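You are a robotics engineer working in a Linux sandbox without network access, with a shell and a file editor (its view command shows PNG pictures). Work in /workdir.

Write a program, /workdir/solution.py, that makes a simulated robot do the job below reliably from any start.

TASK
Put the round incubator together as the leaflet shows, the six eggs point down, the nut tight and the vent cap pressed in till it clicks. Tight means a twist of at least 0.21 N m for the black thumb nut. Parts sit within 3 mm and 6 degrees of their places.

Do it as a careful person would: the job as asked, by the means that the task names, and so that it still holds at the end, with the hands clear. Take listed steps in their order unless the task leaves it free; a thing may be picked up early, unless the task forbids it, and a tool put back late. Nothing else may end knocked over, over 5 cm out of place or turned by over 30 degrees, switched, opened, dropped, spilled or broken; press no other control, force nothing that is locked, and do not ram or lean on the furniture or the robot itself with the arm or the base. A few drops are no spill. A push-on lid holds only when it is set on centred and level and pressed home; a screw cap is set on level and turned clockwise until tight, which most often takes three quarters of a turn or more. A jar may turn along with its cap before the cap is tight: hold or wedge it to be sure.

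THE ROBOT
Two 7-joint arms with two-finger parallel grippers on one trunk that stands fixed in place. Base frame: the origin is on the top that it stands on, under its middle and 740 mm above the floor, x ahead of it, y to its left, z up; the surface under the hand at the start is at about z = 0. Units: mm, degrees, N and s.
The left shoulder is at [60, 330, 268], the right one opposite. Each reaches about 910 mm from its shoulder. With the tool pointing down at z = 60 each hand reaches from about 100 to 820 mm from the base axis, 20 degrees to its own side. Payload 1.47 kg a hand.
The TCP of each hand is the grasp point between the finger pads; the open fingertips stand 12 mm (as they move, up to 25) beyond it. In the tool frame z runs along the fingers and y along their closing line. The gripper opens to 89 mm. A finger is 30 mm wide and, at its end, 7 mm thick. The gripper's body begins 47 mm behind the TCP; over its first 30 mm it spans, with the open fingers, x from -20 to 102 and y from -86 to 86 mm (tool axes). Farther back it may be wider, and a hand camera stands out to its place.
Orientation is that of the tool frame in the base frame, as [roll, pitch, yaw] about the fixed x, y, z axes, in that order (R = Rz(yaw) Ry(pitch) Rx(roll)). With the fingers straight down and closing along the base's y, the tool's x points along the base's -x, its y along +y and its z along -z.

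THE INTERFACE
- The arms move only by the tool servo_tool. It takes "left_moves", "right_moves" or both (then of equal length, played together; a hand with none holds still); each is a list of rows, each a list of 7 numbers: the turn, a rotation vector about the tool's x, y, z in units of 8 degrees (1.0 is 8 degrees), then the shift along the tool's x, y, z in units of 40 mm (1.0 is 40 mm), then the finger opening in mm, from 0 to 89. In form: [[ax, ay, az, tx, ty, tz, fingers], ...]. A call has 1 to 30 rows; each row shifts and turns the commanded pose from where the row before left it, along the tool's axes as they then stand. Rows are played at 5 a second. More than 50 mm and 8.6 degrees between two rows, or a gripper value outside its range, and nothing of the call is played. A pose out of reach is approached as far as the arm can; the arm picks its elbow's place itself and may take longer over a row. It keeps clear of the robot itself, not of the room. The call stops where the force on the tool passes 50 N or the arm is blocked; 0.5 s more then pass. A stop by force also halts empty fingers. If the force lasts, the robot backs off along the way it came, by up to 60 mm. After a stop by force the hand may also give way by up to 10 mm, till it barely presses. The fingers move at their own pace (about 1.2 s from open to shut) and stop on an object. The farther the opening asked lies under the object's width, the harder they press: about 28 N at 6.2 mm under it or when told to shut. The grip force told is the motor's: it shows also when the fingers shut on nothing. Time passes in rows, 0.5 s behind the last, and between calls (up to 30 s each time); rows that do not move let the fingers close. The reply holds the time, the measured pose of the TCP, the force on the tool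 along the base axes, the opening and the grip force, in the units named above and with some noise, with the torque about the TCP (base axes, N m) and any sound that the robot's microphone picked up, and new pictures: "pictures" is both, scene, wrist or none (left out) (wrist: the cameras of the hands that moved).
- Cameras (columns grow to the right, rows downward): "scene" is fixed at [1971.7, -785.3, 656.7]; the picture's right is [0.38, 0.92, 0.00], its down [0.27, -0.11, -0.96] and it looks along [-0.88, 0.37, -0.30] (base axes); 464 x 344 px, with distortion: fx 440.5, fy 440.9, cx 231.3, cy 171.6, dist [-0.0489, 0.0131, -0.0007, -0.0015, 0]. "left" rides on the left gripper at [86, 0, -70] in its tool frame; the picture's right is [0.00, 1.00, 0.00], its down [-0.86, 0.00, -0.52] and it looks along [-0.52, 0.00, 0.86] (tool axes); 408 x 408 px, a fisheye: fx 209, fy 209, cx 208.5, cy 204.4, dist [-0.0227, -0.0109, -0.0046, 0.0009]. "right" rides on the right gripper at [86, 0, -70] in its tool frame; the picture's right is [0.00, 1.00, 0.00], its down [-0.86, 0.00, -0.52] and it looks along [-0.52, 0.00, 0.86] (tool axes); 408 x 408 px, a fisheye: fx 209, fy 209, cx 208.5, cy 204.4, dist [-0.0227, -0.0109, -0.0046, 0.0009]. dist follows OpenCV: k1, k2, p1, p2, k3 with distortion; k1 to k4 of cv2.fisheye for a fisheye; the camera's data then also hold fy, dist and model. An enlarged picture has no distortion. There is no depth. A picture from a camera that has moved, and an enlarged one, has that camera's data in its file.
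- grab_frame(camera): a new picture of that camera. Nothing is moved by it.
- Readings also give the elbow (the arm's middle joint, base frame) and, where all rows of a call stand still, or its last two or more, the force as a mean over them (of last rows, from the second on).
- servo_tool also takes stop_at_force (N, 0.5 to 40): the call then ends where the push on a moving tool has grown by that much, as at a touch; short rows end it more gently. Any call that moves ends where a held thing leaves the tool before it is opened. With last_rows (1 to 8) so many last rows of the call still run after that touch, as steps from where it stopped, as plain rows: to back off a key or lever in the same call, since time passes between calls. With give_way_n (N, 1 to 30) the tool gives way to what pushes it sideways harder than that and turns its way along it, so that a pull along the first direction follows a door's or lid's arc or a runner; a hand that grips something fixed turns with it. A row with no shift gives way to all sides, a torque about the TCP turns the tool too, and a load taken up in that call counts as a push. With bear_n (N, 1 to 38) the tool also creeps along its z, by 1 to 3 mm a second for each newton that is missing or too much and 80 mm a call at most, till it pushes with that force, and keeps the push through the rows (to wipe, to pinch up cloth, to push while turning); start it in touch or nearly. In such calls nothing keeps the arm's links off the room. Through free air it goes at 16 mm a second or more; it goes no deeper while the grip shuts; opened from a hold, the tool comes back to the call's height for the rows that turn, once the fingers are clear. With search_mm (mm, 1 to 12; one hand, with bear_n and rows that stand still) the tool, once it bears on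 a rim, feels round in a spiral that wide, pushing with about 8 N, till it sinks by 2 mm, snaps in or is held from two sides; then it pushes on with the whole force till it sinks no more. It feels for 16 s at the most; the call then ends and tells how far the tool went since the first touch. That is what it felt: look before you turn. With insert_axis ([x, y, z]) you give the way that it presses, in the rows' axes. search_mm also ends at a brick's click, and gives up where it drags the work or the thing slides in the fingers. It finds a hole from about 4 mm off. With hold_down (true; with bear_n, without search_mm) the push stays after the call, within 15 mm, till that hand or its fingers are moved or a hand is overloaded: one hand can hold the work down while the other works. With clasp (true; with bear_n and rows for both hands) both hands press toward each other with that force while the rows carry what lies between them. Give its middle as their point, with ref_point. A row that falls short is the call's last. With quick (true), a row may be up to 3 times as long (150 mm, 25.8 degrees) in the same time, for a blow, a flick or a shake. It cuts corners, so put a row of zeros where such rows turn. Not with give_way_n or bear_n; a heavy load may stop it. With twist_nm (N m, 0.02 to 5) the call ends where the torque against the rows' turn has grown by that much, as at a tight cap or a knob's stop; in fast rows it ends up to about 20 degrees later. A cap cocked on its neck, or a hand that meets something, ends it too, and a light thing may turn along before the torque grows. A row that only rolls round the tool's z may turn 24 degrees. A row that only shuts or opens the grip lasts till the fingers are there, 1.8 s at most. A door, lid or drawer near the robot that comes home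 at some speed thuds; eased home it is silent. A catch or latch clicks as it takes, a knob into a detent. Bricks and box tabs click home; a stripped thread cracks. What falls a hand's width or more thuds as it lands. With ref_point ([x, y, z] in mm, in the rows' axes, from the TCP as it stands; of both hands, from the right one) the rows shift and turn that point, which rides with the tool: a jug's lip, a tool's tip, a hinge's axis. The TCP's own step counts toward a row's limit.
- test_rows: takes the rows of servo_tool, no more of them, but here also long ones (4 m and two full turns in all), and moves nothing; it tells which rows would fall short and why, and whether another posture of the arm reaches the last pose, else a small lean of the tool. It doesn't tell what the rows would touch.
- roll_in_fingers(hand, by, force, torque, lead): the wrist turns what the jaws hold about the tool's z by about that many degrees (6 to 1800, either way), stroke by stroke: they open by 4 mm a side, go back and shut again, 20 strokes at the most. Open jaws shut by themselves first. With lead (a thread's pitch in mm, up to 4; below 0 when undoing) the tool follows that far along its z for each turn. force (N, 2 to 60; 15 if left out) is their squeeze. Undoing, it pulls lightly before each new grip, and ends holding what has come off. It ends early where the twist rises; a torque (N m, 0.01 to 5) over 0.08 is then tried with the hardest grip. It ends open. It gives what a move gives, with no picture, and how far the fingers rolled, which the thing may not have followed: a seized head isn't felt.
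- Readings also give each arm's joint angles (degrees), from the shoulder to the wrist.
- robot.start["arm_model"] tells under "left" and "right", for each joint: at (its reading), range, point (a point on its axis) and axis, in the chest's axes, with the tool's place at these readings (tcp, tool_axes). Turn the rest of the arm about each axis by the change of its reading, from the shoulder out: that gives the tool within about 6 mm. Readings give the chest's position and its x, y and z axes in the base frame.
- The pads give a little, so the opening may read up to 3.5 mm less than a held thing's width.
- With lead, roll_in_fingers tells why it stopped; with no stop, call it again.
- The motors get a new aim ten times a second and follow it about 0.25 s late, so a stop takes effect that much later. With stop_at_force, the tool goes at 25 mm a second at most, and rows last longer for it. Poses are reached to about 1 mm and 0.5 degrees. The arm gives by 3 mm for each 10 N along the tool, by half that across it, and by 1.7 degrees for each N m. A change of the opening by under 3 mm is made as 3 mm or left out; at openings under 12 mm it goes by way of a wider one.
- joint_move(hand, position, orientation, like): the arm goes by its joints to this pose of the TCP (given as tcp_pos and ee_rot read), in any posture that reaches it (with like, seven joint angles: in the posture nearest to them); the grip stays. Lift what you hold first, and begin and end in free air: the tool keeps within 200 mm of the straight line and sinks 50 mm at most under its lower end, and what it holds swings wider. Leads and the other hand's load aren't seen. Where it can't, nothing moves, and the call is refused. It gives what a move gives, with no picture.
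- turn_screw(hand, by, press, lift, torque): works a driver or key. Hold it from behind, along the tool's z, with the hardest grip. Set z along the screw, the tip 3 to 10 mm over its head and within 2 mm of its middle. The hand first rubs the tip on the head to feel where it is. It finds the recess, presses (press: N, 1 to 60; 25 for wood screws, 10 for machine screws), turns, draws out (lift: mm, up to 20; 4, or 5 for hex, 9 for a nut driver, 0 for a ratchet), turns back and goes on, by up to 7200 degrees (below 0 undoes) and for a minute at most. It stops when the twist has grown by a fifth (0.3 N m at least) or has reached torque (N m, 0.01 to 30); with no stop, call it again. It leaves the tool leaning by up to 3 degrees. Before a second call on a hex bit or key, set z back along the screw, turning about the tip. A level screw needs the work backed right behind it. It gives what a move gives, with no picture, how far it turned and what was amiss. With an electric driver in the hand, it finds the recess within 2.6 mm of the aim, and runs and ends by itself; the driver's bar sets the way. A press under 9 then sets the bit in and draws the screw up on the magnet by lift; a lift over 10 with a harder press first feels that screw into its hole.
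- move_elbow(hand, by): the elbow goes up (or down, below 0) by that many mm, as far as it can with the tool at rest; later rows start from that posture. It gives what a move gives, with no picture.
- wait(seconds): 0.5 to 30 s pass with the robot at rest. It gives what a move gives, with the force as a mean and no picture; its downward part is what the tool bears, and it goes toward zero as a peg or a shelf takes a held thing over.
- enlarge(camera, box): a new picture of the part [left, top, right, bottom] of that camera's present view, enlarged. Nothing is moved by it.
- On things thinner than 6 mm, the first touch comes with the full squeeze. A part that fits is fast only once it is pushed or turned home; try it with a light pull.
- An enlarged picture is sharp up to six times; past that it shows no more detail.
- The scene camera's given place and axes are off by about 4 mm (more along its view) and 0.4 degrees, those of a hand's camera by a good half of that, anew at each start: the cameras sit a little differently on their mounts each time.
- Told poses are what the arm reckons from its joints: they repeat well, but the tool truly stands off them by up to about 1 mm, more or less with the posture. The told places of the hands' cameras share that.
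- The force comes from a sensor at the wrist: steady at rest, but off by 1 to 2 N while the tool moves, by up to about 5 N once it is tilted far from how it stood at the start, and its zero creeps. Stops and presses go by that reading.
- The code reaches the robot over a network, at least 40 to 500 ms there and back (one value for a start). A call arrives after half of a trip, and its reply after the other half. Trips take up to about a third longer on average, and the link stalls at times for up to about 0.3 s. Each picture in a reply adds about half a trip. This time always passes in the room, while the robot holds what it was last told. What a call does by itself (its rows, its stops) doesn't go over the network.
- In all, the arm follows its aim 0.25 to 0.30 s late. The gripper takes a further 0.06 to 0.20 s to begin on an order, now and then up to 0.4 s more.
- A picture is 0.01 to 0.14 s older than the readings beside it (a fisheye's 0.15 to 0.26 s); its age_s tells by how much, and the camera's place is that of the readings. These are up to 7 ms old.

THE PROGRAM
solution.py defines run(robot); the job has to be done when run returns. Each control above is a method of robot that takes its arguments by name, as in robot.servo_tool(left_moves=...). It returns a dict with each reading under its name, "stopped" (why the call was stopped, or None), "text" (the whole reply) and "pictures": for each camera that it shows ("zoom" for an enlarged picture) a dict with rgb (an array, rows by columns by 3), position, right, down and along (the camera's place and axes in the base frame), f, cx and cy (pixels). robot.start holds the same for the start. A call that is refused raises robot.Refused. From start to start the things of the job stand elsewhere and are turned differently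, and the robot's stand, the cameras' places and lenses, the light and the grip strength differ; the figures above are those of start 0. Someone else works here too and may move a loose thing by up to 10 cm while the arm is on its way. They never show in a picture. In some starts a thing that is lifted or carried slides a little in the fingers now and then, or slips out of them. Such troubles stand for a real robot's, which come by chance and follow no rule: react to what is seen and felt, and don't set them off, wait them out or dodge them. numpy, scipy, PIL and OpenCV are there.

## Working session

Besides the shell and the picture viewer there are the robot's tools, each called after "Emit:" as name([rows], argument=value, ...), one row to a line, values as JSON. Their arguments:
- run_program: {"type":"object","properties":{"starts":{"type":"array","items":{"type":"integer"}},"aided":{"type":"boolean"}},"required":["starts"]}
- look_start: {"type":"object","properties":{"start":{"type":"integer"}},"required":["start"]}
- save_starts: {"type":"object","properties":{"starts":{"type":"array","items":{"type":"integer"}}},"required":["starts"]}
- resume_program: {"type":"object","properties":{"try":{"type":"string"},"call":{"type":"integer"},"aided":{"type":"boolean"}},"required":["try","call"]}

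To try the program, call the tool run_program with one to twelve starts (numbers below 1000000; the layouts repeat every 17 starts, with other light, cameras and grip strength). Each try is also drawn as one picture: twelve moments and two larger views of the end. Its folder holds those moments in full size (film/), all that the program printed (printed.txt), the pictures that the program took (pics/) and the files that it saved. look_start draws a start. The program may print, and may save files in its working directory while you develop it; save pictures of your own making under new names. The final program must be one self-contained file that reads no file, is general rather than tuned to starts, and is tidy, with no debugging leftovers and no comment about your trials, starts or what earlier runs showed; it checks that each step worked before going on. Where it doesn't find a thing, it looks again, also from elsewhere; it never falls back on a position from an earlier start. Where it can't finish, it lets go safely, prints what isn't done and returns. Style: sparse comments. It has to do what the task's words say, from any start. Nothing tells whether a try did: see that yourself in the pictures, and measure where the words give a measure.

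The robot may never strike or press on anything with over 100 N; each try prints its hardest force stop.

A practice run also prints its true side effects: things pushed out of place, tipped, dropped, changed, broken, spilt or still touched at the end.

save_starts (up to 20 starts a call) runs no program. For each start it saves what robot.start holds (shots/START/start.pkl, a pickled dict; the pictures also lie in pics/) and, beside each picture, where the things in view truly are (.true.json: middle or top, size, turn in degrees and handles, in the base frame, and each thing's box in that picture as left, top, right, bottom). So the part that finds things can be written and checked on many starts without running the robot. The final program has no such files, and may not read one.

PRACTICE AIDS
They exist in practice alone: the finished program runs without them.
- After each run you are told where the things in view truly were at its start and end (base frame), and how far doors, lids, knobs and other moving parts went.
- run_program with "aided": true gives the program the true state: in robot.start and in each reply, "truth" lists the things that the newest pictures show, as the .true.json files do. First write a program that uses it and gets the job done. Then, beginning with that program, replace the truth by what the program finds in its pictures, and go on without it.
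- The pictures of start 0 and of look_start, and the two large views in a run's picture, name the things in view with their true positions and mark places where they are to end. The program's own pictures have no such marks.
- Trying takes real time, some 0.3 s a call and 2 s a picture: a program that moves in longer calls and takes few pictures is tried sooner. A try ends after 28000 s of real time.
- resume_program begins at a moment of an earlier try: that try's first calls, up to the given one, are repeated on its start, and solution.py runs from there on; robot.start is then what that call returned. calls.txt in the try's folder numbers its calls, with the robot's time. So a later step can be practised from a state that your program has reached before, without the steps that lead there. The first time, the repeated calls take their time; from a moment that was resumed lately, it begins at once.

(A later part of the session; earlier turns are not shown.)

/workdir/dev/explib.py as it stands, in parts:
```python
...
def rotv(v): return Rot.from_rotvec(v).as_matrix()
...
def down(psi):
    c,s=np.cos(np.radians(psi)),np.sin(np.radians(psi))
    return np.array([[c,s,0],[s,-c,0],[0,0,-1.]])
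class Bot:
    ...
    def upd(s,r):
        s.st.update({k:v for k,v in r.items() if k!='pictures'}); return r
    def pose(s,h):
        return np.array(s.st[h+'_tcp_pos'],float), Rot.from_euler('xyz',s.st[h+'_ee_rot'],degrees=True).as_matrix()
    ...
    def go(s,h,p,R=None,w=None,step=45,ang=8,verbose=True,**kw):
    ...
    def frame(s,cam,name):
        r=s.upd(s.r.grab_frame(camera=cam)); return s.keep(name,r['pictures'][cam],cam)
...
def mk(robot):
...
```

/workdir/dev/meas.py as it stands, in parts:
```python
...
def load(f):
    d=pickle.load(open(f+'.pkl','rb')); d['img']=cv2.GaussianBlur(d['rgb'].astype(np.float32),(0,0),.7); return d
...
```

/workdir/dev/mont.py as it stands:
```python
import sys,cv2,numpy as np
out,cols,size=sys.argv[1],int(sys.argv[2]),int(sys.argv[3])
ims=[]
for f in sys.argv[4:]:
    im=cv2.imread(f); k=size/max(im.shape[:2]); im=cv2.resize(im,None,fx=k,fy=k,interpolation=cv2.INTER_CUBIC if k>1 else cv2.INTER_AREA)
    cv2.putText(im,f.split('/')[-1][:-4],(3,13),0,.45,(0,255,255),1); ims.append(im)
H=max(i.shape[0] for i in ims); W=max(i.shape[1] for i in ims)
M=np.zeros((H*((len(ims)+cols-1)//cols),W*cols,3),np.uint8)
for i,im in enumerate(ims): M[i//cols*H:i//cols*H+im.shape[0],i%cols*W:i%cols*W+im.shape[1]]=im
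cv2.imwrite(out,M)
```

```bash
cd /workdir; head -32 runs/009_start4/printed.txt | cut -c1-300; grep -n -i -B1 -A3 "roll" runs/007_start4/printed.txt | cut -c1-400 | tail -30; sed -n 76,90p runs/007_start4/calls.txt
```

```text
dict_keys(['stopped', 'text', 't', 'left_tcp_pos', 'left_ee_rot', 'left_wrist_force', 'left_mean force', 'left_ft_torque', 'left_gripper_width', 'left_grip_force', 'left_joint angles', 'left_elbow', 'right_tcp_pos', 'right_ee_rot', 'right_wrist_force', 'right_mean force', 'right_ft_torque', 'right_g
raw [0, 0, 0, 0, 0, 0, 0] 1 {} -> [430.4, 45.0, 105.9] [179.6, 0.0, -43.8] [0.0, 0.6, 0.6] [0.02, -0.08, 0.13] 29.9 28.0 279.8 None
LAP grip real 2.9 sim 1.5
raw [0, 0, 0, 0, 0, 0, 0] 1 {} -> [430.4, 45.0, 105.8] [179.6, 0.0, -43.9] [-0.6, -0.1, 1.0] [0.01, -0.02, -0.11] 29.9 27.8 280.6 None
raw [0, 0, 0, 0, 0, 0, 0] 1 {} -> [430.4, 44.9, 105.8] [179.6, 0.0, -43.9] [0.0, 0.2, 0.5] [0.06, -0.06, -0.03] 29.9 27.8 281.4 None
raw [0, 0, 0, 0, 0, 0, 0] 1 {} -> [430.4, 44.9, 105.8] [179.6, 0.0, -43.9] [-0.5, 0.0, 1.0] [0.14, -0.08, -0.07] 29.9 27.9 282.2 None
raw [0, 0, 0.1, 0, 0, 0, 0] 20 {'twist_nm': 0.3} -> [430.2, 45.1, 105.8] [179.8, -0.1, -55.7] [0.0, 0.2, 0.7] [-0.07, -0.02, -0.17] 30.4 28.2 289.1 stopped in row 18 (left hand): the torque grew by the amount asked; the commanded pose is now the measured one
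: [[1.0, 0.0, 0.0], [0.0, 1.0, 0.0], [0.0, 0.0, 1.0]]
stopped in row 18 (left hand): the torque grew by the amount asked; the commanded pose is now the measured one
raw [0, 0, 0, 0, 0, 0, 0] 3 {} -> [430.2, 45.1, 105.8] [179.8, -0.1, -55.5] [-0.7, 0.5, 1.4] [-0.06, 0.0, -0.14] 30.4 28.4 290.3 None
raw [0, 0, 0.1, 0, 0, 0, 0] 20 {'twist_nm': 0.2} -> [430.2, 45.1, 105.8] [179.8, -0.1, -55.8] [0.0, 0.0, 0.8] [0.0, -0.12, 0.05] 30.4 28.1 291.4 stopped in row 3 (left hand): the torque grew by the amount asked; the commanded pose is now the measured one
: [[1.0, 0.0, 0.0], [0.0, 1.0, 0.0], [0.0, 0.0, 1.0]]
stopped in row 3 (left hand): the torque grew by the amount asked; the commanded pose is now the measured one
raw [0, 0, 0, 0, 0, 0, 0] 3 {} -> [430.2, 45.1, 105.8] [179.8, -0.1, -55.6] [-0.3, 0.1, 0.7] [-0.06, -0.07, -0.11] 30.4 27.6 292.7 None
raw [0, 0, 0.1, 0, 0, 0, 0] 20 {'twist_nm': 0.2} -> [430.2, 45.1, 105.8] [179.7, -0.1, -56.0] [0.0, 0.0, 0.7] [0.09, -0.25, -0.05] 30.4 27.8 293.8 stopped in row 3 (left hand): the torque grew by the amount asked; the commanded pose is now the measured one
: [[1.0, 0.0, 0.0], [0.0, 1.0, 0.0], [0.0, 0.0, 1.0]]
stopped in row 3 (left hand): the torque grew by the amount asked; the commanded pose is now the measured one
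raw [0, 0, 0, 0, 0, 0, 0] 3 {} -> [430.2, 45.1, 105.8] [179.8, -0.1, -55.8] [-0.7, 0.3, 1.0] [0.01, -0.12, -0.05] 30.4 28.2 295.0 None
raw [0, 0, 0.1, 0, 0, 0, 0] 20 {'twist_nm': 0.3} -> [430.2, 45.2, 105.8] [179.8, -0.1, -56.1] [0.6, 0.2, 0.7] [0.05, -0.11, 0.03] 30.4 28.1 296.1 stopped in row 3 (left hand): the torque grew by the amount asked; the commanded pose is now the measured one
: [[1.0, 0.0, 0.0], [0.0, 1.0, 0.0], [0.0, 0.0, 1.0]]
stopped in row 3 (left hand): the torque grew by the amount asked; the commanded pose is now the measured one
raw [0, 0, 0, 0, 0, 0, 0] 3 {} -> [430.2, 45.2, 105.7] [179.8, -0.1, -55.8] [0.4, -0.4, 0.8] [0.09, -0.24, 0.09] 30.4 27.8 297.4 None
LAP twist real 48.9 sim 17.6
   TRUTH [([430.0, 45.0, 85.0], -38.0, 0, [76.0, 94.0])]
   TRUTH [([430.0, 53.0, 46.0], 180.0, 0, [0.0, 92.0])]
LAP 2 pics real 1.3 sim 0.0
raw [0, 0, 0, 0, 0, 0, 45] 1 {} -> [430.2, 45.2, 105.7] [179.8, -0.1, -55.8] [-0.1, 0.3, 0.7] [-0.04, -0.02, -0.01] 45.2 0.1 298.8 None
go left [430.2  45.2 185.7] err [-1.   0.3  0.1] [0. 0. 0.] q [17.4, 2.1, 20.3, 121.9, -0.6, 56.1, -17.8] elb [112.0, 295.1, 559.1] F [0.2, 0.5, 0.6] w 45.2 0.1 t 300.3 None
LAP up real 3.1 sim 2.9
LAP wait real 3.9 sim 5.6
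go left [210.5 -98.  136. ] err [-0.8  0.   0.4] [-0.  -0.1 -0.1] q [33.0, 4.9, 38.2, 128.4, -4.2, 47.8, 14.0] elb [98.0, 267.1, 555.9] F [0.2, 0.4, 0.3] w 66.4 0.2 t 313.3 None
go left [210.5 -98.  101. ] err [-0.2 -0.2  0.3] [-0.  -0.1 -0.1] q [33.9, 9.7, 37.2, 130.2, -8.8, 42.4, 17.3] elb [118.0, 253.2, 549.9] F [0.0, 0.1, 0.1] w 66.4 0.0 t 316.5 None
38-    ['t: 104.3', "left joints allow a turn about the tool's z of: [180.0, -170.0]", "stopped in row 12 (left hand): the force on the tool changed by as much as was asked; the commanded pose now lies on the row's line, as far along as the tool got"] stopped in row 12 (left hand): the force on the tool changed by as much as was asked; the commanded pose now lies on the row's line, as far along as
39:    ['t: 157.0', 'fingers rolled: 720.0', 'strokes: 6'] None {'t': 157.0, 'fingers rolled': 720.0, 'strokes': 6}
40-[430.6, 44.9, 109.2] [179.1, 0.0, -37.9] [0.3, 0.2, 0.6] [-0.04, 0.05, -0.01] 45.2
41-   TRUTH [([430.0, 45.0, 89.0], -21.0, 0, [80.0, 98.0])]
42:    ['t: 210.8', 'fingers rolled: 720.0', 'strokes: 6'] None {'t': 210.8, 'fingers rolled': 720.0, 'strokes': 6}
43-[430.7, 44.7, 108.0] [179.3, 0.2, -38.3] [0.1, 0.4, 0.5] [-0.07, 0.0, -0.01] 45.2
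44-   TRUTH [([430.0, 45.0, 87.0], -23.0, 0, [78.0, 96.0])]
45:    ['t: 265.3', 'fingers rolled: 720.0', 'strokes: 6'] None {'t': 265.3, 'fingers rolled': 720.0, 'strokes': 6}
46-[430.1, 45.0, 105.8] [179.1, 0.1, -38.7] [0.1, 0.0, 0.1] [-0.01, 0.01, -0.01] 45.2
47-   TRUTH [([430.0, 45.0, 85.0], -23.0, 0, [76.0, 94.0])]
48:    ['t: 278.3', 'fingers rolled: 0.0', 'strokes: 2', 'stopped: the twist at the wrist rose to the torque asked for'] the twist at the wrist rose to the torque asked for {'t': 278.3, 'fingers rolled': 0.0, 'strokes': 2}
49-[430.2, 44.8, 105.6] [179.5, 0.0, -43.9] [0.1, 0.2, 0.4] [-0.04, 0.01, -0.01] 45.2
50-   TRUTH [([430.0, 45.0, 85.0], -29.0, 0, [76.0, 94.0])]
51-   TRUTH [([430.0, 53.0, 46.0], 180.0, 0, [0.0, 92.0])]
76 104.3 s servo_tool
77 104.4 s enlarge
78 157.0 s roll_in_fingers
79 157.1 s grab_frame
80 157.2 s enlarge
81 210.8 s roll_in_fingers
82 210.8 s grab_frame
83 210.9 s enlarge
84 265.3 s roll_in_fingers
85 265.4 s grab_frame
86 265.5 s enlarge
87 278.3 s roll_in_fingers
88 278.4 s grab_frame
89 278.5 s enlarge
90 278.6 s grab_frame
```

```bash
cd /workdir; cat > dev/e8.py <<'EOF'
def run(robot):
    s0=pickle.load(open('/workdir/shots/4/start.pkl','rb'))
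    robot.start['arm_model']=s0['arm_model']; robot.start['pictures']={'scene':s0['pictures']['scene']}
    b=mk(robot)
    def tr():
        r=robot.grab_frame(camera='scene'); print('   TRUTH',[(t['name'][:9],t['centre'],t['yaw'],t['tilt']) for t in r['truth'] if t['name'] in('black thumb nut','round incubator base','egg carousel')])
    h='left'
    def show(tag,r):
        b.upd(r); print(tag,b.st[h+'_tcp_pos'],b.st[h+'_ee_rot'],b.st[h+'_wrist_force'],b.st[h+'_ft_torque'],b.st[h+'_gripper_width'],b.st[h+'_grip_force'],b.st['t'],r['stopped'],r.get('heard'),[k for k in r if 'mean' in k]); return r
    def raw(rows,**kw): return show('raw',robot.servo_tool(left_moves=rows,**kw))
    w=27
    raw([[0,0,0,0,0,0,w]])
    for i in range(3): show('wait',robot.wait(seconds=.5))
    for i in range(16):
        r=raw([[0,0,.25,0,0,0,w]]*2)
        show('  wait',robot.wait(seconds=.5)); show('  frm',robot.wait(seconds=.5))
        if i%2: tr()
EOF
cat dev/explib.py dev/e8.py > solution.py
```

```text
(no output)
```

Emit:
resume_program(try="runs/007_start4", call=87, aided=true)

```text
start 4: the program ran to its end; ended at 335 s after 60 calls; force stops 0; side effects: ri nut is still touched; picture: runs/011_start4/film.png
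truly, at the start (base frame, mm): round incubator base middle [430.0, 53.0, 46.0], turned -180.0 degrees; water pot middle [456.0, 252.0, 13.0], turned 32.0 degrees; water pot middle [797.0, 97.0, 13.0], turned -179.0 degrees; water pot middle [871.0, 164.0, 13.0], turned -24.0 degrees; egg carousel middle [657.0, -79.0, 17.0], turned 175.0 degrees; hatching egg middle [429.0, -134.0, 27.0], turned 58.0 degrees; hatching egg middle [215.0, 322.0, 27.0], turned 36.0 degrees; hatching egg middle [129.0, 67.0, 31.0], turned 180.0 degrees; hatching egg middle [378.0, 215.0, 27.0], turned -148.0 degrees; hatching egg middle [356.0, 300.0, 27.0], turned 61.0 degrees; hatching egg middle [55.0, 91.0, 27.0], turned -169.0 degrees; clear dome middle [210.0, -98.0, 48.0], turned -174.0 degrees; black thumb nut middle [659.0, 75.0, 9.0], turned -3.0 degrees; vent cap middle [598.0, 79.0, 13.0], turned -73.0 degrees; leaflet middle [430.0, -319.0, 133.0], turned -180.0 degrees; hatching egg holder middle [195.0, 100.0, 13.0], turned 180.0 degrees
truly, at the end (base frame, mm): round incubator base middle [430.0, 53.0, 46.0], turned 180.0 degrees; water pot middle [797.0, 97.0, 13.0], turned -179.0 degrees; water pot middle [871.0, 164.0, 13.0], turned -24.0 degrees; egg carousel middle [430.0, 45.0, 59.0], turned 180.0 degrees; hatching egg middle [429.0, -134.0, 27.0], turned 58.0 degrees; hatching egg middle [215.0, 322.0, 27.0], turned 36.0 degrees; hatching egg middle [129.0, 67.0, 31.0], turned 180.0 degrees; hatching egg middle [378.0, 215.0, 27.0], turned -148.0 degrees; hatching egg middle [356.0, 300.0, 27.0], turned 61.0 degrees; hatching egg middle [55.0, 91.0, 27.0], turned -169.0 degrees; clear dome middle [210.0, -98.0, 48.0], turned -174.0 degrees; black thumb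 nut middle [430.0, 45.0, 85.0], turned -31.0 degrees; vent cap middle [598.0, 79.0, 13.0], turned -73.0 degrees; hatching egg holder middle [195.0, 100.0, 13.0], turned 180.0 degrees; leaflet middle [430.0, -319.0, 133.0], turned -180.0 degrees
179.8, -0.2, -91.2] [0.8, -2.1, 0.4] [-0.03, 0.06, 0.16] 30.7 18.7 320.2 None None []
  wait [430.1, 44.3, 105.7] [179.9, -0.3, -91.5] [0.5, -2.2, 0.3] [-0.14, 0.03, 0.02] 30.7 17.6 321.3 None None ['left_mean force', 'right_mean force']
  frm [430.1, 44.3, 105.7] [179.9, -0.3, -91.5] [0.5, -2.4, 0.3] [-0.08, 0.06, 0.1] 30.7 18.6 322.4 None None ['left_mean force', 'right_mean force']
   TRUTH [('round inc', [430.0, 53.0, 46.0], 180.0, 0), ('egg carou', [430.0, 45.0, 59.0], 180.0, 0), ('black thu', [430.0, 45.0, 85.0], -31.0, 0)]
raw [430.3, 45.2, 105.8] [179.9, -0.4, -95.3] [-0.2, 0.2, 0.9] [-0.05, 0.02, 0.15] 30.7 18.0 323.5 None None []
  wait [430.3, 45.2, 105.8] [179.9, -0.4, -95.4] [0.4, 1.8, 0.7] [-0.07, 0.06, 0.08] 30.7 17.9 324.6 None None ['left_mean force', 'right_mean force']
  frm [430.3, 45.2, 105.8] [179.9, -0.3, -95.5] [0.3, 2.3, 0.8] [-0.04, 0.01, -0.03] 30.7 17.5 325.7 None None ['left_mean force', 'right_mean force']
raw [430.2, 44.1, 105.9] [179.7, -0.4, -99.4] [0.0, -1.1, 0.4] [-0.02, -0.05, 0.05] 30.4 17.6 326.7 None None []
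  wait [430.2, 44.1, 105.9] [179.7, -0.4, -99.5] [-0.6, -1.9, 0.5] [-0.06, -0.04, -0.08] 30.4 17.3 327.8 None None ['left_mean force', 'right_mean force']
  frm [430.2, 44.1, 105.9] [179.7, -0.5, -99.5] [-0.3, -2.6, 0.4] [-0.05, -0.11, 0.01] 30.4 17.5 328.8 None None ['left_mean force', 'right_mean force']
   TRUTH [('round inc', [430.0, 53.0, 46.0], 180.0, 0), ('egg carou', [430.0, 45.0, 59.0], 180.0, 0), ('black thu', [430.0, 45.0, 85.0], -31.0, 0)]
raw [430.3, 45.3, 105.8] [179.8, -0.6, -103.7] [-0.1, 0.2, 0.8] [-0.07, 0.0, 0.02] 29.9 16.0 330.0 None None []
  wait [430.3, 45.3, 105.8] [179.8, -0.6, -103.8] [0.1, 1.5, 0.9] [-0.04, -0.05, -0.01] 29.9 16.4 331.0 None None ['left_mean force', 'right_mean force']
  frm [430.3, 45.3, 105.8] [179.8, -0.5, -103.9] [1.0, 1.3, 0.4] [0.0, -0.03, 0.02] 29.9 16.5 332.1 None None ['left_mean force', 'right_mean force']
raw [430.2, 44.7, 105.7] [179.9, -0.5, -107.0] [0.2, -1.4, 0.4] [-0.04, -0.06, 0.26] 29.9 16.2 333.1 None None []
  wait [430.2, 44.7, 105.7] [179.8, -0.6, -107.2] [0.0, -2.5, 0.4] [-0.02, 0.1, 0.2] 29.9 16.2 334.2 None None ['left_mean force', 'right_mean force']
  frm [430.2, 44.7, 105.7] [179.8, -0.6, -107.3] [-0.3, -0.7, 0.9] [0.04, 0.13, 0.22] 29.9 16.4 335.3 None None ['left_mean force', 'right_mean force']
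   TRUTH [('round inc', [430.0, 53.0, 46.0], 180.0, 0), ('egg carou', [430.0, 45.0, 59.0], 180.0, 0), ('black thu', [430.0, 45.0, 85.0], -31.0, 0)]
```

```bash
cd /workdir; cat runs/011_start4/printed.txt | cut -c1-200
```

```text
raw [430.4, 45.0, 105.8] [179.6, 0.0, -43.9] [0.5, 0.0, 0.5] [0.05, -0.07, 0.12] 29.9 18.7 279.8 None None ['left_mean force', 'right_mean force']
wait [430.4, 45.0, 105.8] [179.6, 0.0, -43.9] [-0.2, -0.1, 0.7] [0.07, -0.01, -0.06] 29.9 18.4 280.8 None None ['left_mean force', 'right_mean force']
wait [430.4, 44.9, 105.8] [179.6, 0.0, -43.9] [-0.1, -0.1, 0.4] [0.14, -0.14, 0.05] 29.9 18.4 281.9 None None ['left_mean force', 'right_mean force']
wait [430.4, 45.0, 105.8] [179.6, 0.0, -43.9] [0.1, 0.2, 0.5] [-0.02, -0.04, -0.03] 29.9 18.5 283.0 None None ['left_mean force', 'right_mean force']
raw [430.4, 45.0, 105.8] [179.7, 0.0, -47.2] [-0.7, 0.2, 0.9] [-0.07, -0.06, 0.13] 29.9 16.6 284.6 None None []
  wait [430.3, 45.0, 105.8] [179.7, 0.0, -47.3] [-0.5, 0.4, 0.6] [-0.02, -0.13, 0.12] 29.9 16.8 285.6 None None ['left_mean force', 'right_mean force']
  frm [430.3, 45.0, 105.8] [179.7, 0.0, -47.4] [-0.5, 0.7, 0.9] [-0.13, 0.03, 0.09] 29.9 16.5 286.7 None None ['left_mean force', 'right_mean force']
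raw [430.5, 44.8, 105.8] [179.7, 0.0, -51.3] [0.2, -0.3, 0.4] [-0.02, -0.01, 0.17] 30.4 17.0 287.7 None None []
  wait [430.4, 44.8, 105.8] [179.7, 0.0, -51.4] [0.2, -0.7, 0.4] [0.04, -0.2, 0.12] 30.4 16.4 288.8 None None ['left_mean force', 'right_mean force']
  frm [430.4, 44.8, 105.8] [179.7, 0.0, -51.5] [0.1, -0.7, 0.6] [-0.04, -0.06, 0.0] 30.4 17.6 289.9 None None ['left_mean force', 'right_mean force']
   TRUTH [('round inc', [430.0, 53.0, 46.0], 180.0, 0), ('egg carou', [430.0, 45.0, 59.0], 180.0, 0), ('black thu', [430.0, 45.0, 85.0], -30.0, 0)]
raw [430.5, 44.7, 105.8] [179.8, 0.0, -55.2] [-0.2, -0.7, 0.6] [0.02, -0.08, 0.24] 30.7 18.2 291.0 None None []
  wait [430.4, 44.7, 105.8] [179.8, 0.0, -55.4] [-0.3, 0.0, 0.8] [-0.06, 0.06, 0.12] 30.7 17.8 292.1 None None ['left_mean force', 'right_mean force']
  frm [430.4, 44.7, 105.8] [179.8, 0.0, -55.5] [-0.2, -0.1, 0.4] [0.06, -0.11, 0.13] 30.7 18.1 293.1 None None ['left_mean force', 'right_mean force']
raw [430.5, 44.2, 105.7] [179.6, -0.3, -59.3] [0.4, -2.2, 0.5] [-0.15, 0.01, 0.15] 30.7 18.5 294.2 None None []
  wait [430.5, 44.2, 105.7] [179.6, -0.2, -59.4] [0.2, -2.1, 0.6] [-0.16, 0.02, 0.03] 30.7 17.9 295.2 None None ['left_mean force', 'right_mean force']
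  frm [430.5, 44.3, 105.7] [179.6, -0.2, -59.5] [0.6, -2.3, 0.6] [-0.12, 0.01, 0.15] 30.7 18.1 296.3 None None ['left_mean force', 'right_mean force']
   TRUTH [('round inc', [430.0, 53.0, 46.0], 180.0, 0), ('egg carou', [430.0, 45.0, 59.0], 180.0, 0), ('black thu', [430.0, 45.0, 85.0], -30.0, 0)]
raw [430.2, 44.7, 105.7] [179.7, -0.3, -63.2] [-0.4, -0.6, 1.0] [-0.06, 0.0, 0.17] 30.7 18.3 297.4 None None []
  wait [430.2, 44.7, 105.7] [179.6, -0.3, -63.3] [-0.2, 0.1, 1.2] [-0.14, 0.05, -0.02] 30.7 18.1 298.5 None None ['left_mean force', 'right_mean force']
  frm [430.2, 44.7, 105.7] [179.7, -0.3, -63.4] [0.3, 0.3, 0.8] [-0.13, 0.08, -0.02] 30.7 18.1 299.6 None None ['left_mean force', 'right_mean force']
raw [430.4, 44.3, 105.7] [179.4, -0.2, -67.5] [1.0, -1.0, 0.4] [-0.1, 0.0, 0.1] 30.7 17.5 300.6 None None []
  wait [430.4, 44.5, 105.7] [179.4, -0.3, -67.9] [1.0, -2.2, 0.3] [-0.05, -0.08, 0.03] 30.7 17.5 301.7 None None ['left_mean force', 'right_mean force']
  frm [430.3, 44.5, 105.7] [179.4, -0.4, -68.0] [1.0, -2.3, 0.4] [-0.13, 0.04, -0.05] 30.7 17.6 302.8 None None ['left_mean force', 'right_mean force']
   TRUTH [('round inc', [430.0, 53.0, 46.0], 180.0, 0), ('egg carou', [430.0, 45.0, 59.0], 180.0, 0), ('black thu', [430.0, 45.0, 85.0], -30.0, 0)]
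raw [430.3, 44.7, 105.6] [179.5, -0.3, -71.5] [-0.3, 0.4, 0.7] [-0.1, 0.0, 0.0] 30.4 16.7 303.9 None None []
  wait [430.3, 44.6, 105.6] [179.5, -0.3, -71.6] [-0.6, 1.3, 0.7] [-0.09, -0.02, -0.13] 30.4 16.7 304.9 None None ['left_mean force', 'right_mean force']
  frm [430.3, 44.6, 105.6] [179.6, -0.3, -71.7] [-0.8, 1.7, 0.8] [-0.1, -0.01, -0.14] 30.4 16.6 306.2 None None ['left_mean force', 'right_mean force']
raw [430.4, 44.2, 105.9] [179.7, -0.3, -75.2] [0.7, -1.2, 0.6] [0.0, -0.05, 0.19] 29.9 16.1 307.3 None None []
  wait [430.4, 44.3, 105.9] [179.7, -0.4, -75.3] [-0.1, -1.5, 0.8] [-0.06, -0.01, -0.01] 29.9 16.2 308.3 None None ['left_mean force', 'right_mean force']
  frm [430.4, 44.3, 105.9] [179.6, -0.4, -75.3] [1.0, -2.4, 0.6] [-0.01, -0.05, 0.1] 29.9 16.4 309.4 None None ['left_mean force', 'right_mean force']
   TRUTH [('round inc', [430.0, 53.0, 46.0], 180.0, 0), ('egg carou', [430.0, 45.0, 59.0], 180.0, 0), ('black thu', [430.0, 45.0, 85.0], -30.0, 0)]
raw [430.3, 45.3, 105.7] [179.7, -0.5, -79.2] [0.1, -0.2, 0.8] [-0.04, 0.09, 0.28] 30.4 17.3 310.6 None None []
  wait [430.3, 45.3, 105.7] [179.7, -0.4, -79.4] [0.0, 1.5, 0.8] [0.0, 0.09, 0.26] 30.4 16.5 311.7 None None ['left_mean force', 'right_mean force']
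  frm [430.3, 45.2, 105.7] [179.7, -0.4, -79.4] [0.8, 1.6, 0.5] [-0.01, 0.01, 0.12] 30.4 17.4 312.8 None None ['left_mean force', 'right_mean force']
raw [430.1, 44.4, 105.8] [179.8, -0.5, -83.4] [0.4, -1.3, 0.5] [-0.03, -0.01, 0.24] 30.7 17.5 313.8 None None []
  wait [430.0, 44.4, 105.8] [179.8, -0.5, -83.5] [-0.2, -1.9, 1.0] [-0.11, 0.06, 0.07] 30.7 17.6 314.9 None None ['left_mean force', 'right_mean force']
  frm [430.0, 44.5, 105.8] [179.8, -0.5, -83.6] [0.1, -2.5, 0.5] [-0.05, -0.05, 0.06] 30.7 17.3 315.9 None None ['left_mean force', 'right_mean force']
   TRUTH [('round inc', [430.0, 53.0, 46.0], 180.0, 0), ('egg carou', [430.0, 45.0, 59.0], 180.0, 0), ('black thu', [430.0, 45.0, 85.0], -31.0, 0)]
raw [430.3, 45.1, 105.8] [179.6, -0.1, -87.1] [-0.2, -0.2, 0.6] [-0.02, -0.1, 0.22] 30.7 18.6 317.1 None None []
  wait [430.4, 45.1, 105.8] [179.6, -0.1, -87.3] [-0.3, 1.2, 0.5] [-0.04, -0.02, 0.11] 30.7 17.9 318.1 None None ['left_mean force', 'right_mean force']
  frm [430.3, 45.1, 105.8] [179.6, -0.1, -87.3] [-0.5, 1.6, 0.4] [0.04, -0.16, 0.11] 30.7 18.6 319.2 None None ['left_mean force', 'right_mean force']
raw [430.2, 44.2, 105.7] [179.8, -0.2, -91.2] [0.8, -2.1, 0.4] [-0.03, 0.06, 0.16] 30.7 18.7 320.2 None None []
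  wait [430.1, 44.3, 105.7] [179.9, -0.3, -91.5] [0.5, -2.2, 0.3] [-0.14, 0.03, 0.02] 30.7 17.6 321.3 None None ['left_mean force', 'right_mean force']
  frm [430.1, 44.3, 105.7] [179.9, -0.3, -91.5] [0.5, -2.4, 0.3] [-0.08, 0.06, 0.1] 30.7 18.6 322.4 None None ['left_mean force', 'right_mean force']
   TRUTH [('round inc', [430.0, 53.0, 46.0], 180.0, 0), ('egg carou', [430.0, 45.0, 59.0], 180.0, 0), ('black thu', [430.0, 45.0, 85.0], -31.0, 0)]
raw [430.3, 45.2, 105.8] [179.9, -0.4, -95.3] [-0.2, 0.2, 0.9] [-0.05, 0.02, 0.15] 30.7 18.0 323.5 None None []
  wait [430.3, 45.2, 105.8] [179.9, -0.4, -95.4] [0.4, 1.8, 0.7] [-0.07, 0.06, 0.08] 30.7 17.9 324.6 None None ['left_mean force', 'right_mean force']
  frm [430.3, 45.2, 105.8] [179.9, -0.3, -95.5] [0.3, 2.3, 0.8] [-0.04, 0.01, -0.03] 30.7 17.5 325.7 None None ['left_mean force', 'right_mean force']
raw [430.2, 44.1, 105.9] [179.7, -0.4, -99.4] [0.0, -1.1, 0.4] [-0.02, -0.05, 0.05] 30.4 17.6 326.7 None None []
  wait [430.2, 44.1, 105.9] [179.7, -0.4, -99.5] [-0.6, -1.9, 0.5] [-0.06, -0.04, -0.08] 30.4 17.3 327.8 None None ['left_mean force', 'right_mean force']
  frm [430.2, 44.1, 105.9] [179.7, -0.5, -99.5] [-0.3, -2.6, 0.4] [-0.05, -0.11, 0.01] 30.4 17.5 328.8 None None ['left_mean force', 'right_mean force']
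   TRUTH [('round inc', [430.0, 53.0, 46.0], 180.0, 0), ('egg carou', [430.0, 45.0, 59.0], 180.0, 0), ('black thu', [430.0, 45.0, 85.0], -31.0, 0)]
raw [430.3, 45.3, 105.8] [179.8, -0.6, -103.7] [-0.1, 0.2, 0.8] [-0.07, 0.0, 0.02] 29.9 16.0 330.0 None None []
  wait [430.3, 45.3, 105.8] [179.8, -0.6, -103.8] [0.1, 1.5, 0.9] [-0.04, -0.05, -0.01] 29.9 16.4 331.0 None None ['left_mean force', 'right_mean force']
  frm [430.3, 45.3, 105.8] [179.8, -0.5, -103.9] [1.0, 1.3, 0.4] [0.0, -0.03, 0.02] 29.9 16.5 332.1 None None ['left_mean force', 'right_mean force']
raw [430.2, 44.7, 105.7] [179.9, -0.5, -107.0] [0.2, -1.4, 0.4] [-0.04, -0.06, 0.26] 29.9 16.2 333.1 None None []
  wait [430.2, 44.7, 105.7] [179.8, -0.6, -107.2] [0.0, -2.5, 0.4] [-0.02, 0.1, 0.2] 29.9 16.2 334.2 None None ['left_mean force', 'right_mean force']
  frm [430.2, 44.7, 105.7] [179.8, -0.6, -107.3] [-0.3, -0.7, 0.9] [0.04, 0.13, 0.22] 29.9 16.4 335.3 None None ['left_mean force', 'right_mean force']
   TRUTH [('round inc', [430.0, 53.0, 46.0], 180.0, 0), ('egg carou', [430.0, 45.0, 59.0], 180.0, 0), ('black thu', [430.0, 45.0, 85.0], -31.0, 0)]
```

```bash
cd /workdir; cat > dev/e8.py <<'EOF'
def run(robot):
    s0=pickle.load(open('/workdir/shots/4/start.pkl','rb'))
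    robot.start['arm_model']=s0['arm_model']; robot.start['pictures']={'scene':s0['pictures']['scene']}
    b=mk(robot)
    def tr():
        r=robot.grab_frame(camera='scene'); return [t['yaw'] for t in r['truth'] if t['name'] in('black thumb nut','round incubator base')]
    h='left'
    def raw(rows,**kw): return b.upd(robot.servo_tool(left_moves=rows,**kw))
    w=0
    raw([[0,0,0,0,0,0,w]])
    for i in range(14):
        T=[]
        for k in range(2):
            r=raw([[0,0,.1875,0,0,0,w]]*2); T.append(r['left_ft_torque'][2])
            if r.get('heard'): print(r['heard'])
        r=b.upd(robot.wait(seconds=.5)); T.append(r['left_ft_torque'][2])
        print(r['left_ee_rot'][2],T,r['left_gripper_width'],r['left_grip_force'],tr(),r['stopped'],r.get('heard'))
    raw([[0,0,0,0,0,0,40]])
    r=robot.roll_in_fingers(hand=h,by=120,force=40,torque=.6,lead=1.); print({k:v for k,v in r.items() if not k.startswith(('left','right','chest','text','truth','pictures'))},tr())
EOF
cat dev/explib.py dev/e8.py > solution.py
```

```text
(no output)
```

Emit:
resume_program(try="runs/007_start4", call=87, aided=true)

```text
start 4: the program ran to its end; ended at 345 s after 60 calls; force stops 0; side effects: none; picture: runs/012_start4/film.png
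truly, at the start (base frame, mm): round incubator base middle [430.0, 53.0, 46.0], turned -180.0 degrees; water pot middle [456.0, 252.0, 13.0], turned 32.0 degrees; water pot middle [797.0, 97.0, 13.0], turned -179.0 degrees; water pot middle [871.0, 164.0, 13.0], turned -24.0 degrees; egg carousel middle [657.0, -79.0, 17.0], turned 175.0 degrees; hatching egg middle [429.0, -134.0, 27.0], turned 58.0 degrees; hatching egg middle [215.0, 322.0, 27.0], turned 36.0 degrees; hatching egg middle [129.0, 67.0, 31.0], turned 180.0 degrees; hatching egg middle [378.0, 215.0, 27.0], turned -148.0 degrees; hatching egg middle [356.0, 300.0, 27.0], turned 61.0 degrees; hatching egg middle [55.0, 91.0, 27.0], turned -169.0 degrees; clear dome middle [210.0, -98.0, 48.0], turned -174.0 degrees; black thumb nut middle [659.0, 75.0, 9.0], turned -3.0 degrees; vent cap middle [598.0, 79.0, 13.0], turned -73.0 degrees; leaflet middle [430.0, -319.0, 133.0], turned -180.0 degrees; hatching egg holder middle [195.0, 100.0, 13.0], turned 180.0 degrees
truly, at the end (base frame, mm): round incubator base middle [430.0, 53.0, 46.0], turned 174.0 degrees; water pot middle [797.0, 97.0, 13.0], turned -179.0 degrees; water pot middle [871.0, 164.0, 13.0], turned -24.0 degrees; egg carousel middle [429.0, 45.0, 59.0], turned 174.0 degrees; hatching egg middle [429.0, -134.0, 27.0], turned 58.0 degrees; hatching egg middle [215.0, 322.0, 27.0], turned 36.0 degrees; hatching egg middle [129.0, 67.0, 31.0], turned 180.0 degrees; hatching egg middle [378.0, 215.0, 27.0], turned -148.0 degrees; hatching egg middle [356.0, 300.0, 27.0], turned 61.0 degrees; hatching egg middle [55.0, 91.0, 27.0], turned -169.0 degrees; clear dome middle [210.0, -98.0, 48.0], turned -174.0 degrees; black thumb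 nut middle [429.0, 45.0, 85.0], turned -48.0 degrees; vent cap middle [598.0, 79.0, 13.0], turned -73.0 degrees; hatching egg holder middle [195.0, 100.0, 13.0], turned 180.0 degrees; leaflet middle [430.0, -319.0, 133.0], turned -180.0 degrees
-49.0 [0.41, 0.42, 0.19] 29.9 27.9 [180.0, -32.0] None None
-55.0 [0.48, 0.41, 0.18] 30.4 28.2 [180.0, -37.0] None None
-61.3 [0.45, 0.39, 0.21] 30.7 28.4 [180.0, -39.0] None None
-67.4 [0.29, 0.25, 0.14] 30.7 27.8 [180.0, -39.0] None None
-73.4 [0.18, 0.14, 0.06] 30.7 27.7 [180.0, -39.0] None None
-79.8 [0.16, 0.08, -0.1] 30.4 28.2 [180.0, -39.0] None None
-85.3 [0.13, 0.22, 0.22] 29.9 28.0 [180.0, -39.0] None None
-91.1 [0.49, 0.39, 0.15] 30.4 28.2 [180.0, -40.0] None None
-97.4 [0.35, 0.29, 0.14] 30.7 27.6 [180.0, -40.0] None None
-103.4 [0.24, 0.2, 0.12] 30.7 28.1 [180.0, -40.0] None None
-109.4 [0.12, 0.12, -0.07] 30.4 28.2 [180.0, -40.0] None None
-115.3 [0.12, 0.32, 0.14] 29.9 28.6 [180.0, -40.0] None None
-121.1 [0.42, 0.43, 0.21] 30.4 28.2 [180.0, -41.0] None None
-127.3 [0.32, 0.29, 0.19] 30.7 27.9 [180.0, -41.0] None None
{'stopped': None, 't': 344.6, 'fingers rolled': 120.0, 'strokes': 2} [174.0, -48.0]
```

```bash
cd /workdir; python3 dev/mont.py /tmp/a.png 3 520 runs/005_start12/f0.png runs/005_start12/f1.png runs/005_start12/f2.png; python3 - <<'EOF'
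import pickle,numpy as np
for i in range(3):
    d=pickle.load(open(f'runs/005_start12/f{i}.pkl','rb')); print(d['hand'],d['position'],d['along'],d['down'],[k for k in d])
s=pickle.load(open('shots/4/start.pkl','rb')); print(s['arm_model']['left']); print(s['arm_model']['right']['axis'], s['arm_model']['right']['range']); print(list(s))
EOF
python3 dev/mont.py /tmp/b.png 4 464 $(for i in 1 2 3 5 6 7 11 16; do echo shots/$i/pics/000_scene.png; done)
```

```text
left [536.1 100.  399.4] [-0.5166 -0.0016 -0.8563] [-0.8563  0.0014  0.5166] ['position', 'right', 'down', 'along', 'f', 'cx', 'cy', 'fy', 'dist', 'model', 'age_s', 'rgb', 'name', 'hand', 'state']
left [386.3  -1.2 400.7] [-0.5164 -0.0011 -0.8564] [-0.8564  0.0009  0.5164] ['position', 'right', 'down', 'along', 'f', 'cx', 'cy', 'fy', 'dist', 'model', 'age_s', 'rgb', 'name', 'hand', 'state']
left [266.2 154.3 269.9] [-0.3963 -0.3321 -0.8559] [-0.6544 -0.5518  0.5171] ['position', 'right', 'down', 'along', 'f', 'cx', 'cy', 'fy', 'dist', 'model', 'age_s', 'rgb', 'name', 'hand', 'state']
{'at': [76.57, -55.73, -44.45, 122.58, -36.11, 101.18, -140.39], 'range': [[-175.0, 175.0], [-116.0, 118.0], [-175.0, 175.0], [-3.0, 181.0], [-175.0, 175.0], [-95.0, 178.0], [-175.0, 175.0]], 'point': [[60.0, 330.0, 0.0], [60.0, 330.0, 0.0], [3.8, 565.5, 165.0], [44.4, 553.5, 196.0], [323.2, 382.4, 323.8], [323.2, 382.4, 323.8], [381.7, 333.9, 226.8]], 'axis': [[0.0, 0.0, -1.0], [0.9726, 0.2323, 0.0], [0.192, -0.8038, -0.5631], [0.6027, 0.5494, -0.5788], [-0.756, 0.6252, -0.1938], [0.6373, 0.7706, -0.0007], [0.0005, 0.0005, 1.0]], 'slides': [False, False, False, False, False, False, False], 'tcp': [381.6, 333.8, 77.0], 'tool_axes': [[-1.0, -0.0003, 0.0005], [-0.0003, 1.0, -0.0005], [-0.0005, -0.0005, -1.0]]}
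[[0.0, 0.0, 1.0], [-0.6163, 0.7875, 0.0], [-0.1457, -0.114, 0.9827], [-0.6343, 0.7731, -0.0043], [0.7394, 0.605, -0.2954], [-0.6333, 0.7739, -0.0003], [0.0005, 0.0, -1.0]] [[-175.0, 175.0], [-116.0, 118.0], [-175.0, 175.0], [-3.0, 181.0], [-175.0, 175.0], [-95.0, 178.0], [-175.0, 175.0]]
['stopped', 'text', 't', 'left_tcp_pos', 'left_ee_rot', 'left_wrist_force', 'left_ft_torque', 'left_gripper_width', 'left_grip_force', 'left_joint angles', 'left_elbow', 'right_tcp_pos', 'right_ee_rot', 'right_wrist_force', 'right_ft_torque', 'right_gripper_width', 'right_grip_force', 'right_joint angles', 'right_elbow', 'chest position', 'chest axes', 'pictures', 'arm_model']
```

View /tmp/a.png

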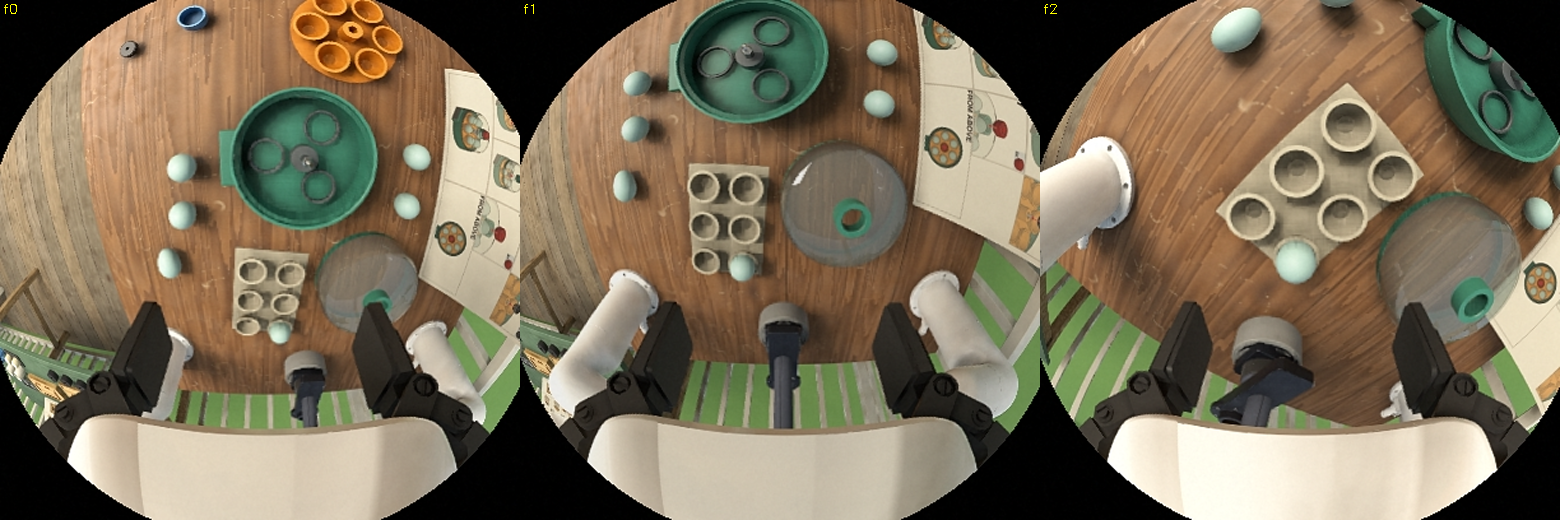

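View /tmp/b.png

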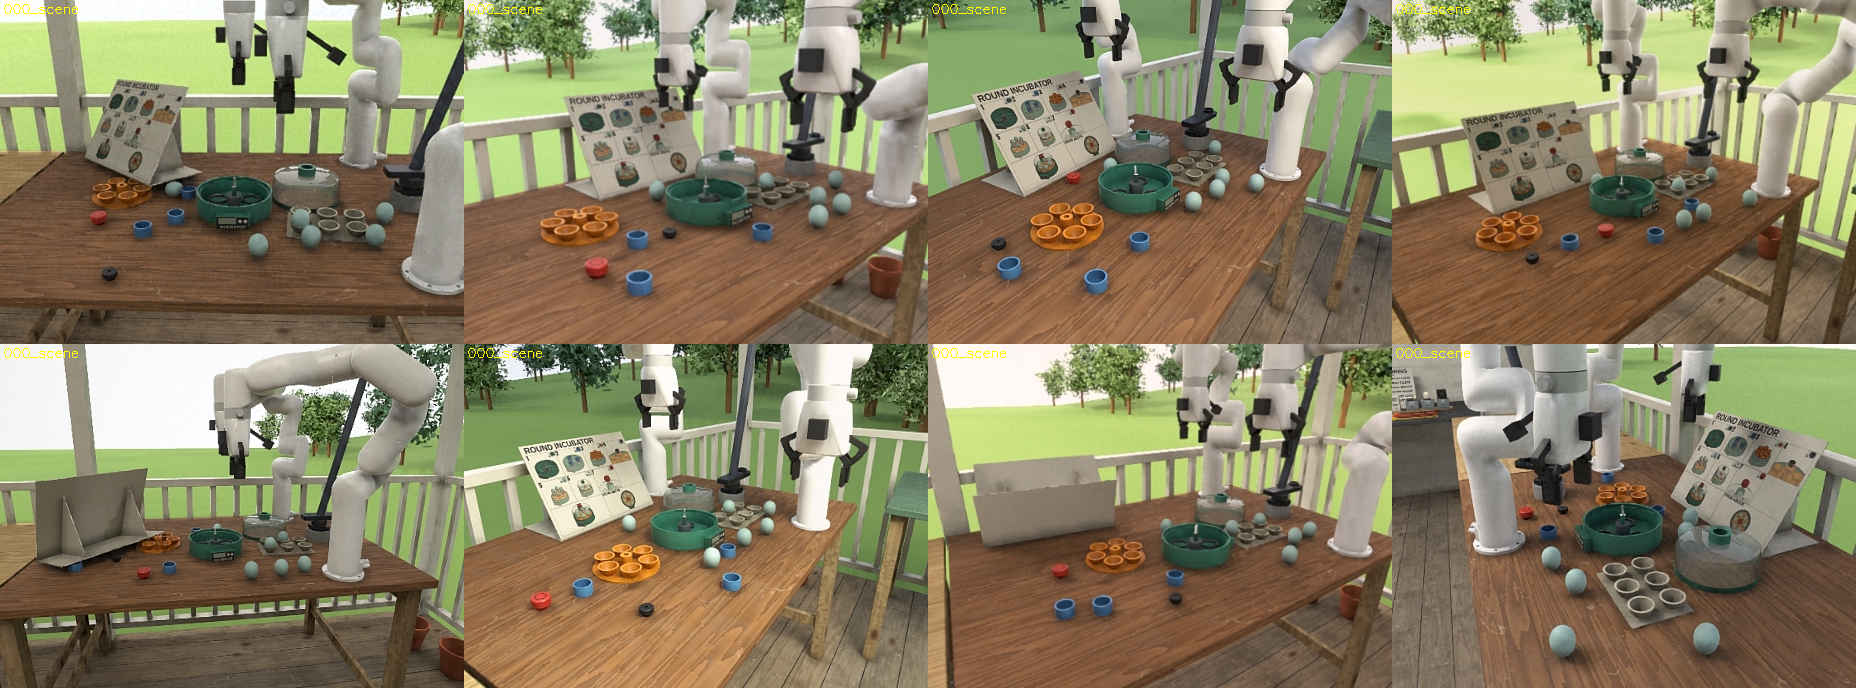

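```bash
cd /workdir; python3 - <<'EOF'
import cv2,json,numpy as np
ims=[]
for s,box in((1,(70,60,230,230)),(6,(20,100,200,250)),(11,(30,90,230,250))):
    im=cv2.imread(f'shots/{s}/pics/000_scene.png')[box[1]:box[3],box[0]:box[2]]
    ims.append(cv2.resize(im,None,fx=560/im.shape[0],fy=560/im.shape[0],interpolation=cv2.INTER_CUBIC))
    seen={}
    for c in('scene','left','right'):
        for t in json.load(open(f'shots/{s}/pics/000_{c}.true.json'))['things']: seen[(t['name'],tuple(t['centre']))]=t
    print(s,[(k[0][-6:],[int(x) for x in k[1]],t['tilt']) for k,t in seen.items()])
cv2.imwrite('/tmp/a.png',np.hstack(ims))
EOF
```

```text
1 [('r base', [474, 48, 46], 0), ('er pot', [687, 176, 13], 0), ('er pot', [605, -39, 13], 0), ('er pot', [618, 110, 13], 0), ('rousel', [796, -38, 17], 0), ('ng egg', [648, -46, 21], 84), ('ng egg', [97, 103, 27], 0), ('ng egg', [151, 216, 27], 0), ('ng egg', [311, 156, 32], 16), ('ng egg', [415, 266, 27], 0), ('ng egg', [297, 225, 27], 0), ('r dome', [277, -36, 48], 0), ('mb nut', [713, 355, 9], 0), ('nt cap', [810, 127, 13], 0), ('holder', [242, 132, 13], 0)]
6 [('r base', [435, 85, 46], 0), ('er pot', [595, 241, 13], 0), ('er pot', [502, -127, 13], 0), ('er pot', [898, 190, 13], 0), ('rousel', [654, -11, 17], 0), ('ng egg', [412, -94, 27], 0), ('ng egg', [171, 58, 31], 0), ('ng egg', [350, 323, 27], 0), ('ng egg', [238, 123, 31], 0), ('ng egg', [177, 303, 27], 0), ('ng egg', [256, 319, 27], 0), ('r dome', [210, -90, 48], 0), ('mb nut', [781, 136, 9], 0), ('nt cap', [669, 275, 13], 0), ('holder', [172, 91, 13], 0)]
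11 [('r base', [480, 100, 46], 0), ('er pot', [631, 203, 13], 0), ('er pot', [831, 216, 13], 0), ('er pot', [904, 186, 13], 0), ('rousel', [704, 8, 17], 0), ('ng egg', [311, 67, 31], 0), ('ng egg', [180, 215, 27], 0), ('ng egg', [179, 67, 31], 0), ('ng egg', [302, 290, 27], 0), ('ng egg', [486, -60, 27], 0), ('ng egg', [92, 207, 27], 0), ('r dome', [233, -80, 48], 0), ('mb nut', [677, 273, 9], 0), ('nt cap', [866, 22, 13], 0), ('holder', [245, 100, 13], 0)]
```

View /tmp/a.png

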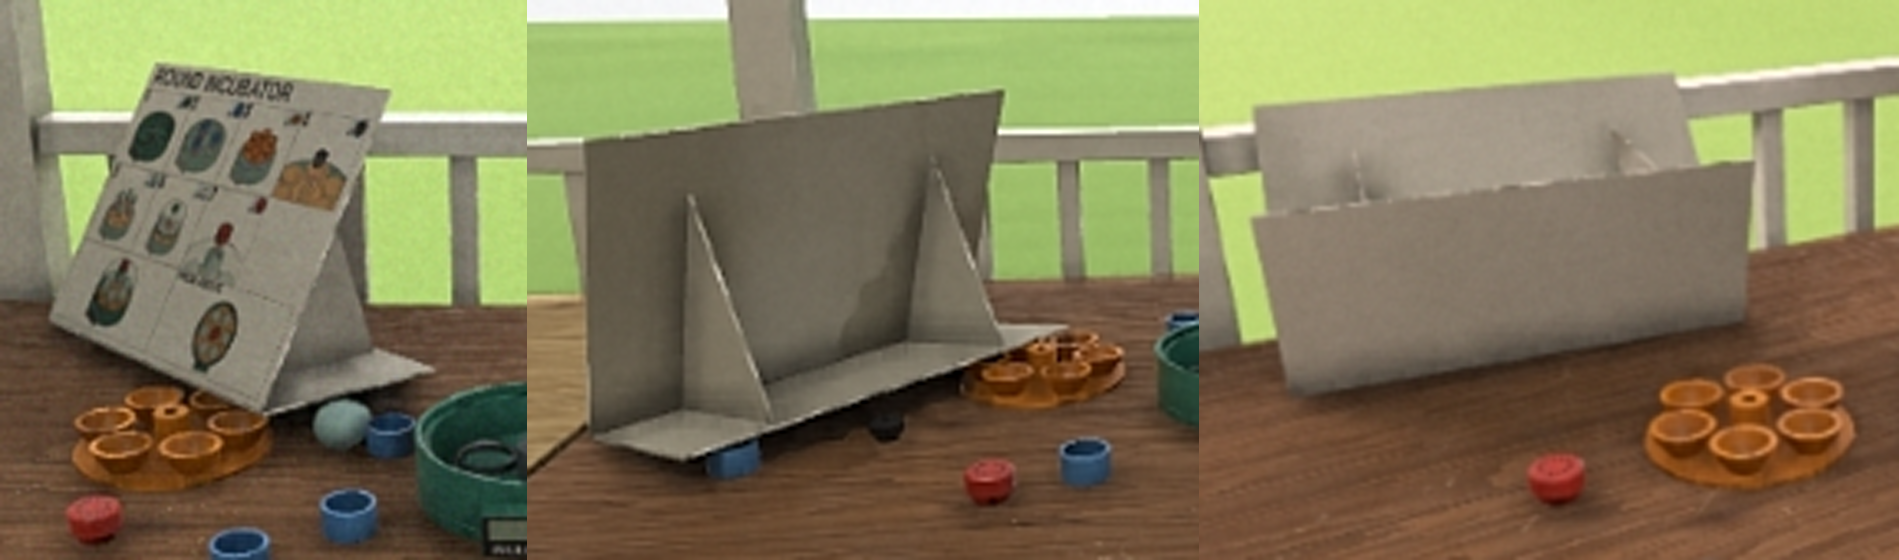

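```bash
cd /workdir; cat > dev/e9.py <<'EOF'
def run(robot):
    b=mk(robot)
    pickle.dump(dict(robot.start),open('start.pkl','wb'))
    def tilt(psi,a): return down(psi)@rotv([0,np.radians(a),0])
    def lf(r): print(b.st['t'],[(t['centre'],t['yaw'],t['tilt'],t['size']) for t in r['state']['truth'] if t['name']=='leaflet'])
    lf(b.frame('scene','s0'))
    def jm(h,az,r,z,a=0,d=0):
        sg=1 if h=='left' else -1; az*=sg
        p=np.array([60+r*np.cos(np.radians(az)),330*sg+r*np.sin(np.radians(az)),z]); b.jm(h,p,tilt(az+d*sg,a))
    for h in('left','right'):
        p,R=b.pose(h)
        if p[2]<330: b.go(h,[p[0],p[1],340])
    jm('right',20,330,400); jm('left',20,330,400)
    for h in('left','right'):
        for i,v in enumerate([(0,640,400,30),(-30,640,400,30),(-50,400,400,10),(10,330,400,20)]):
            jm(h,*v); lf(b.frame(h,f'{h}{i}'))
    lf(b.frame('scene','s1'))
EOF
cat dev/explib.py dev/e9.py > solution.py
```

```text
(no output)
```

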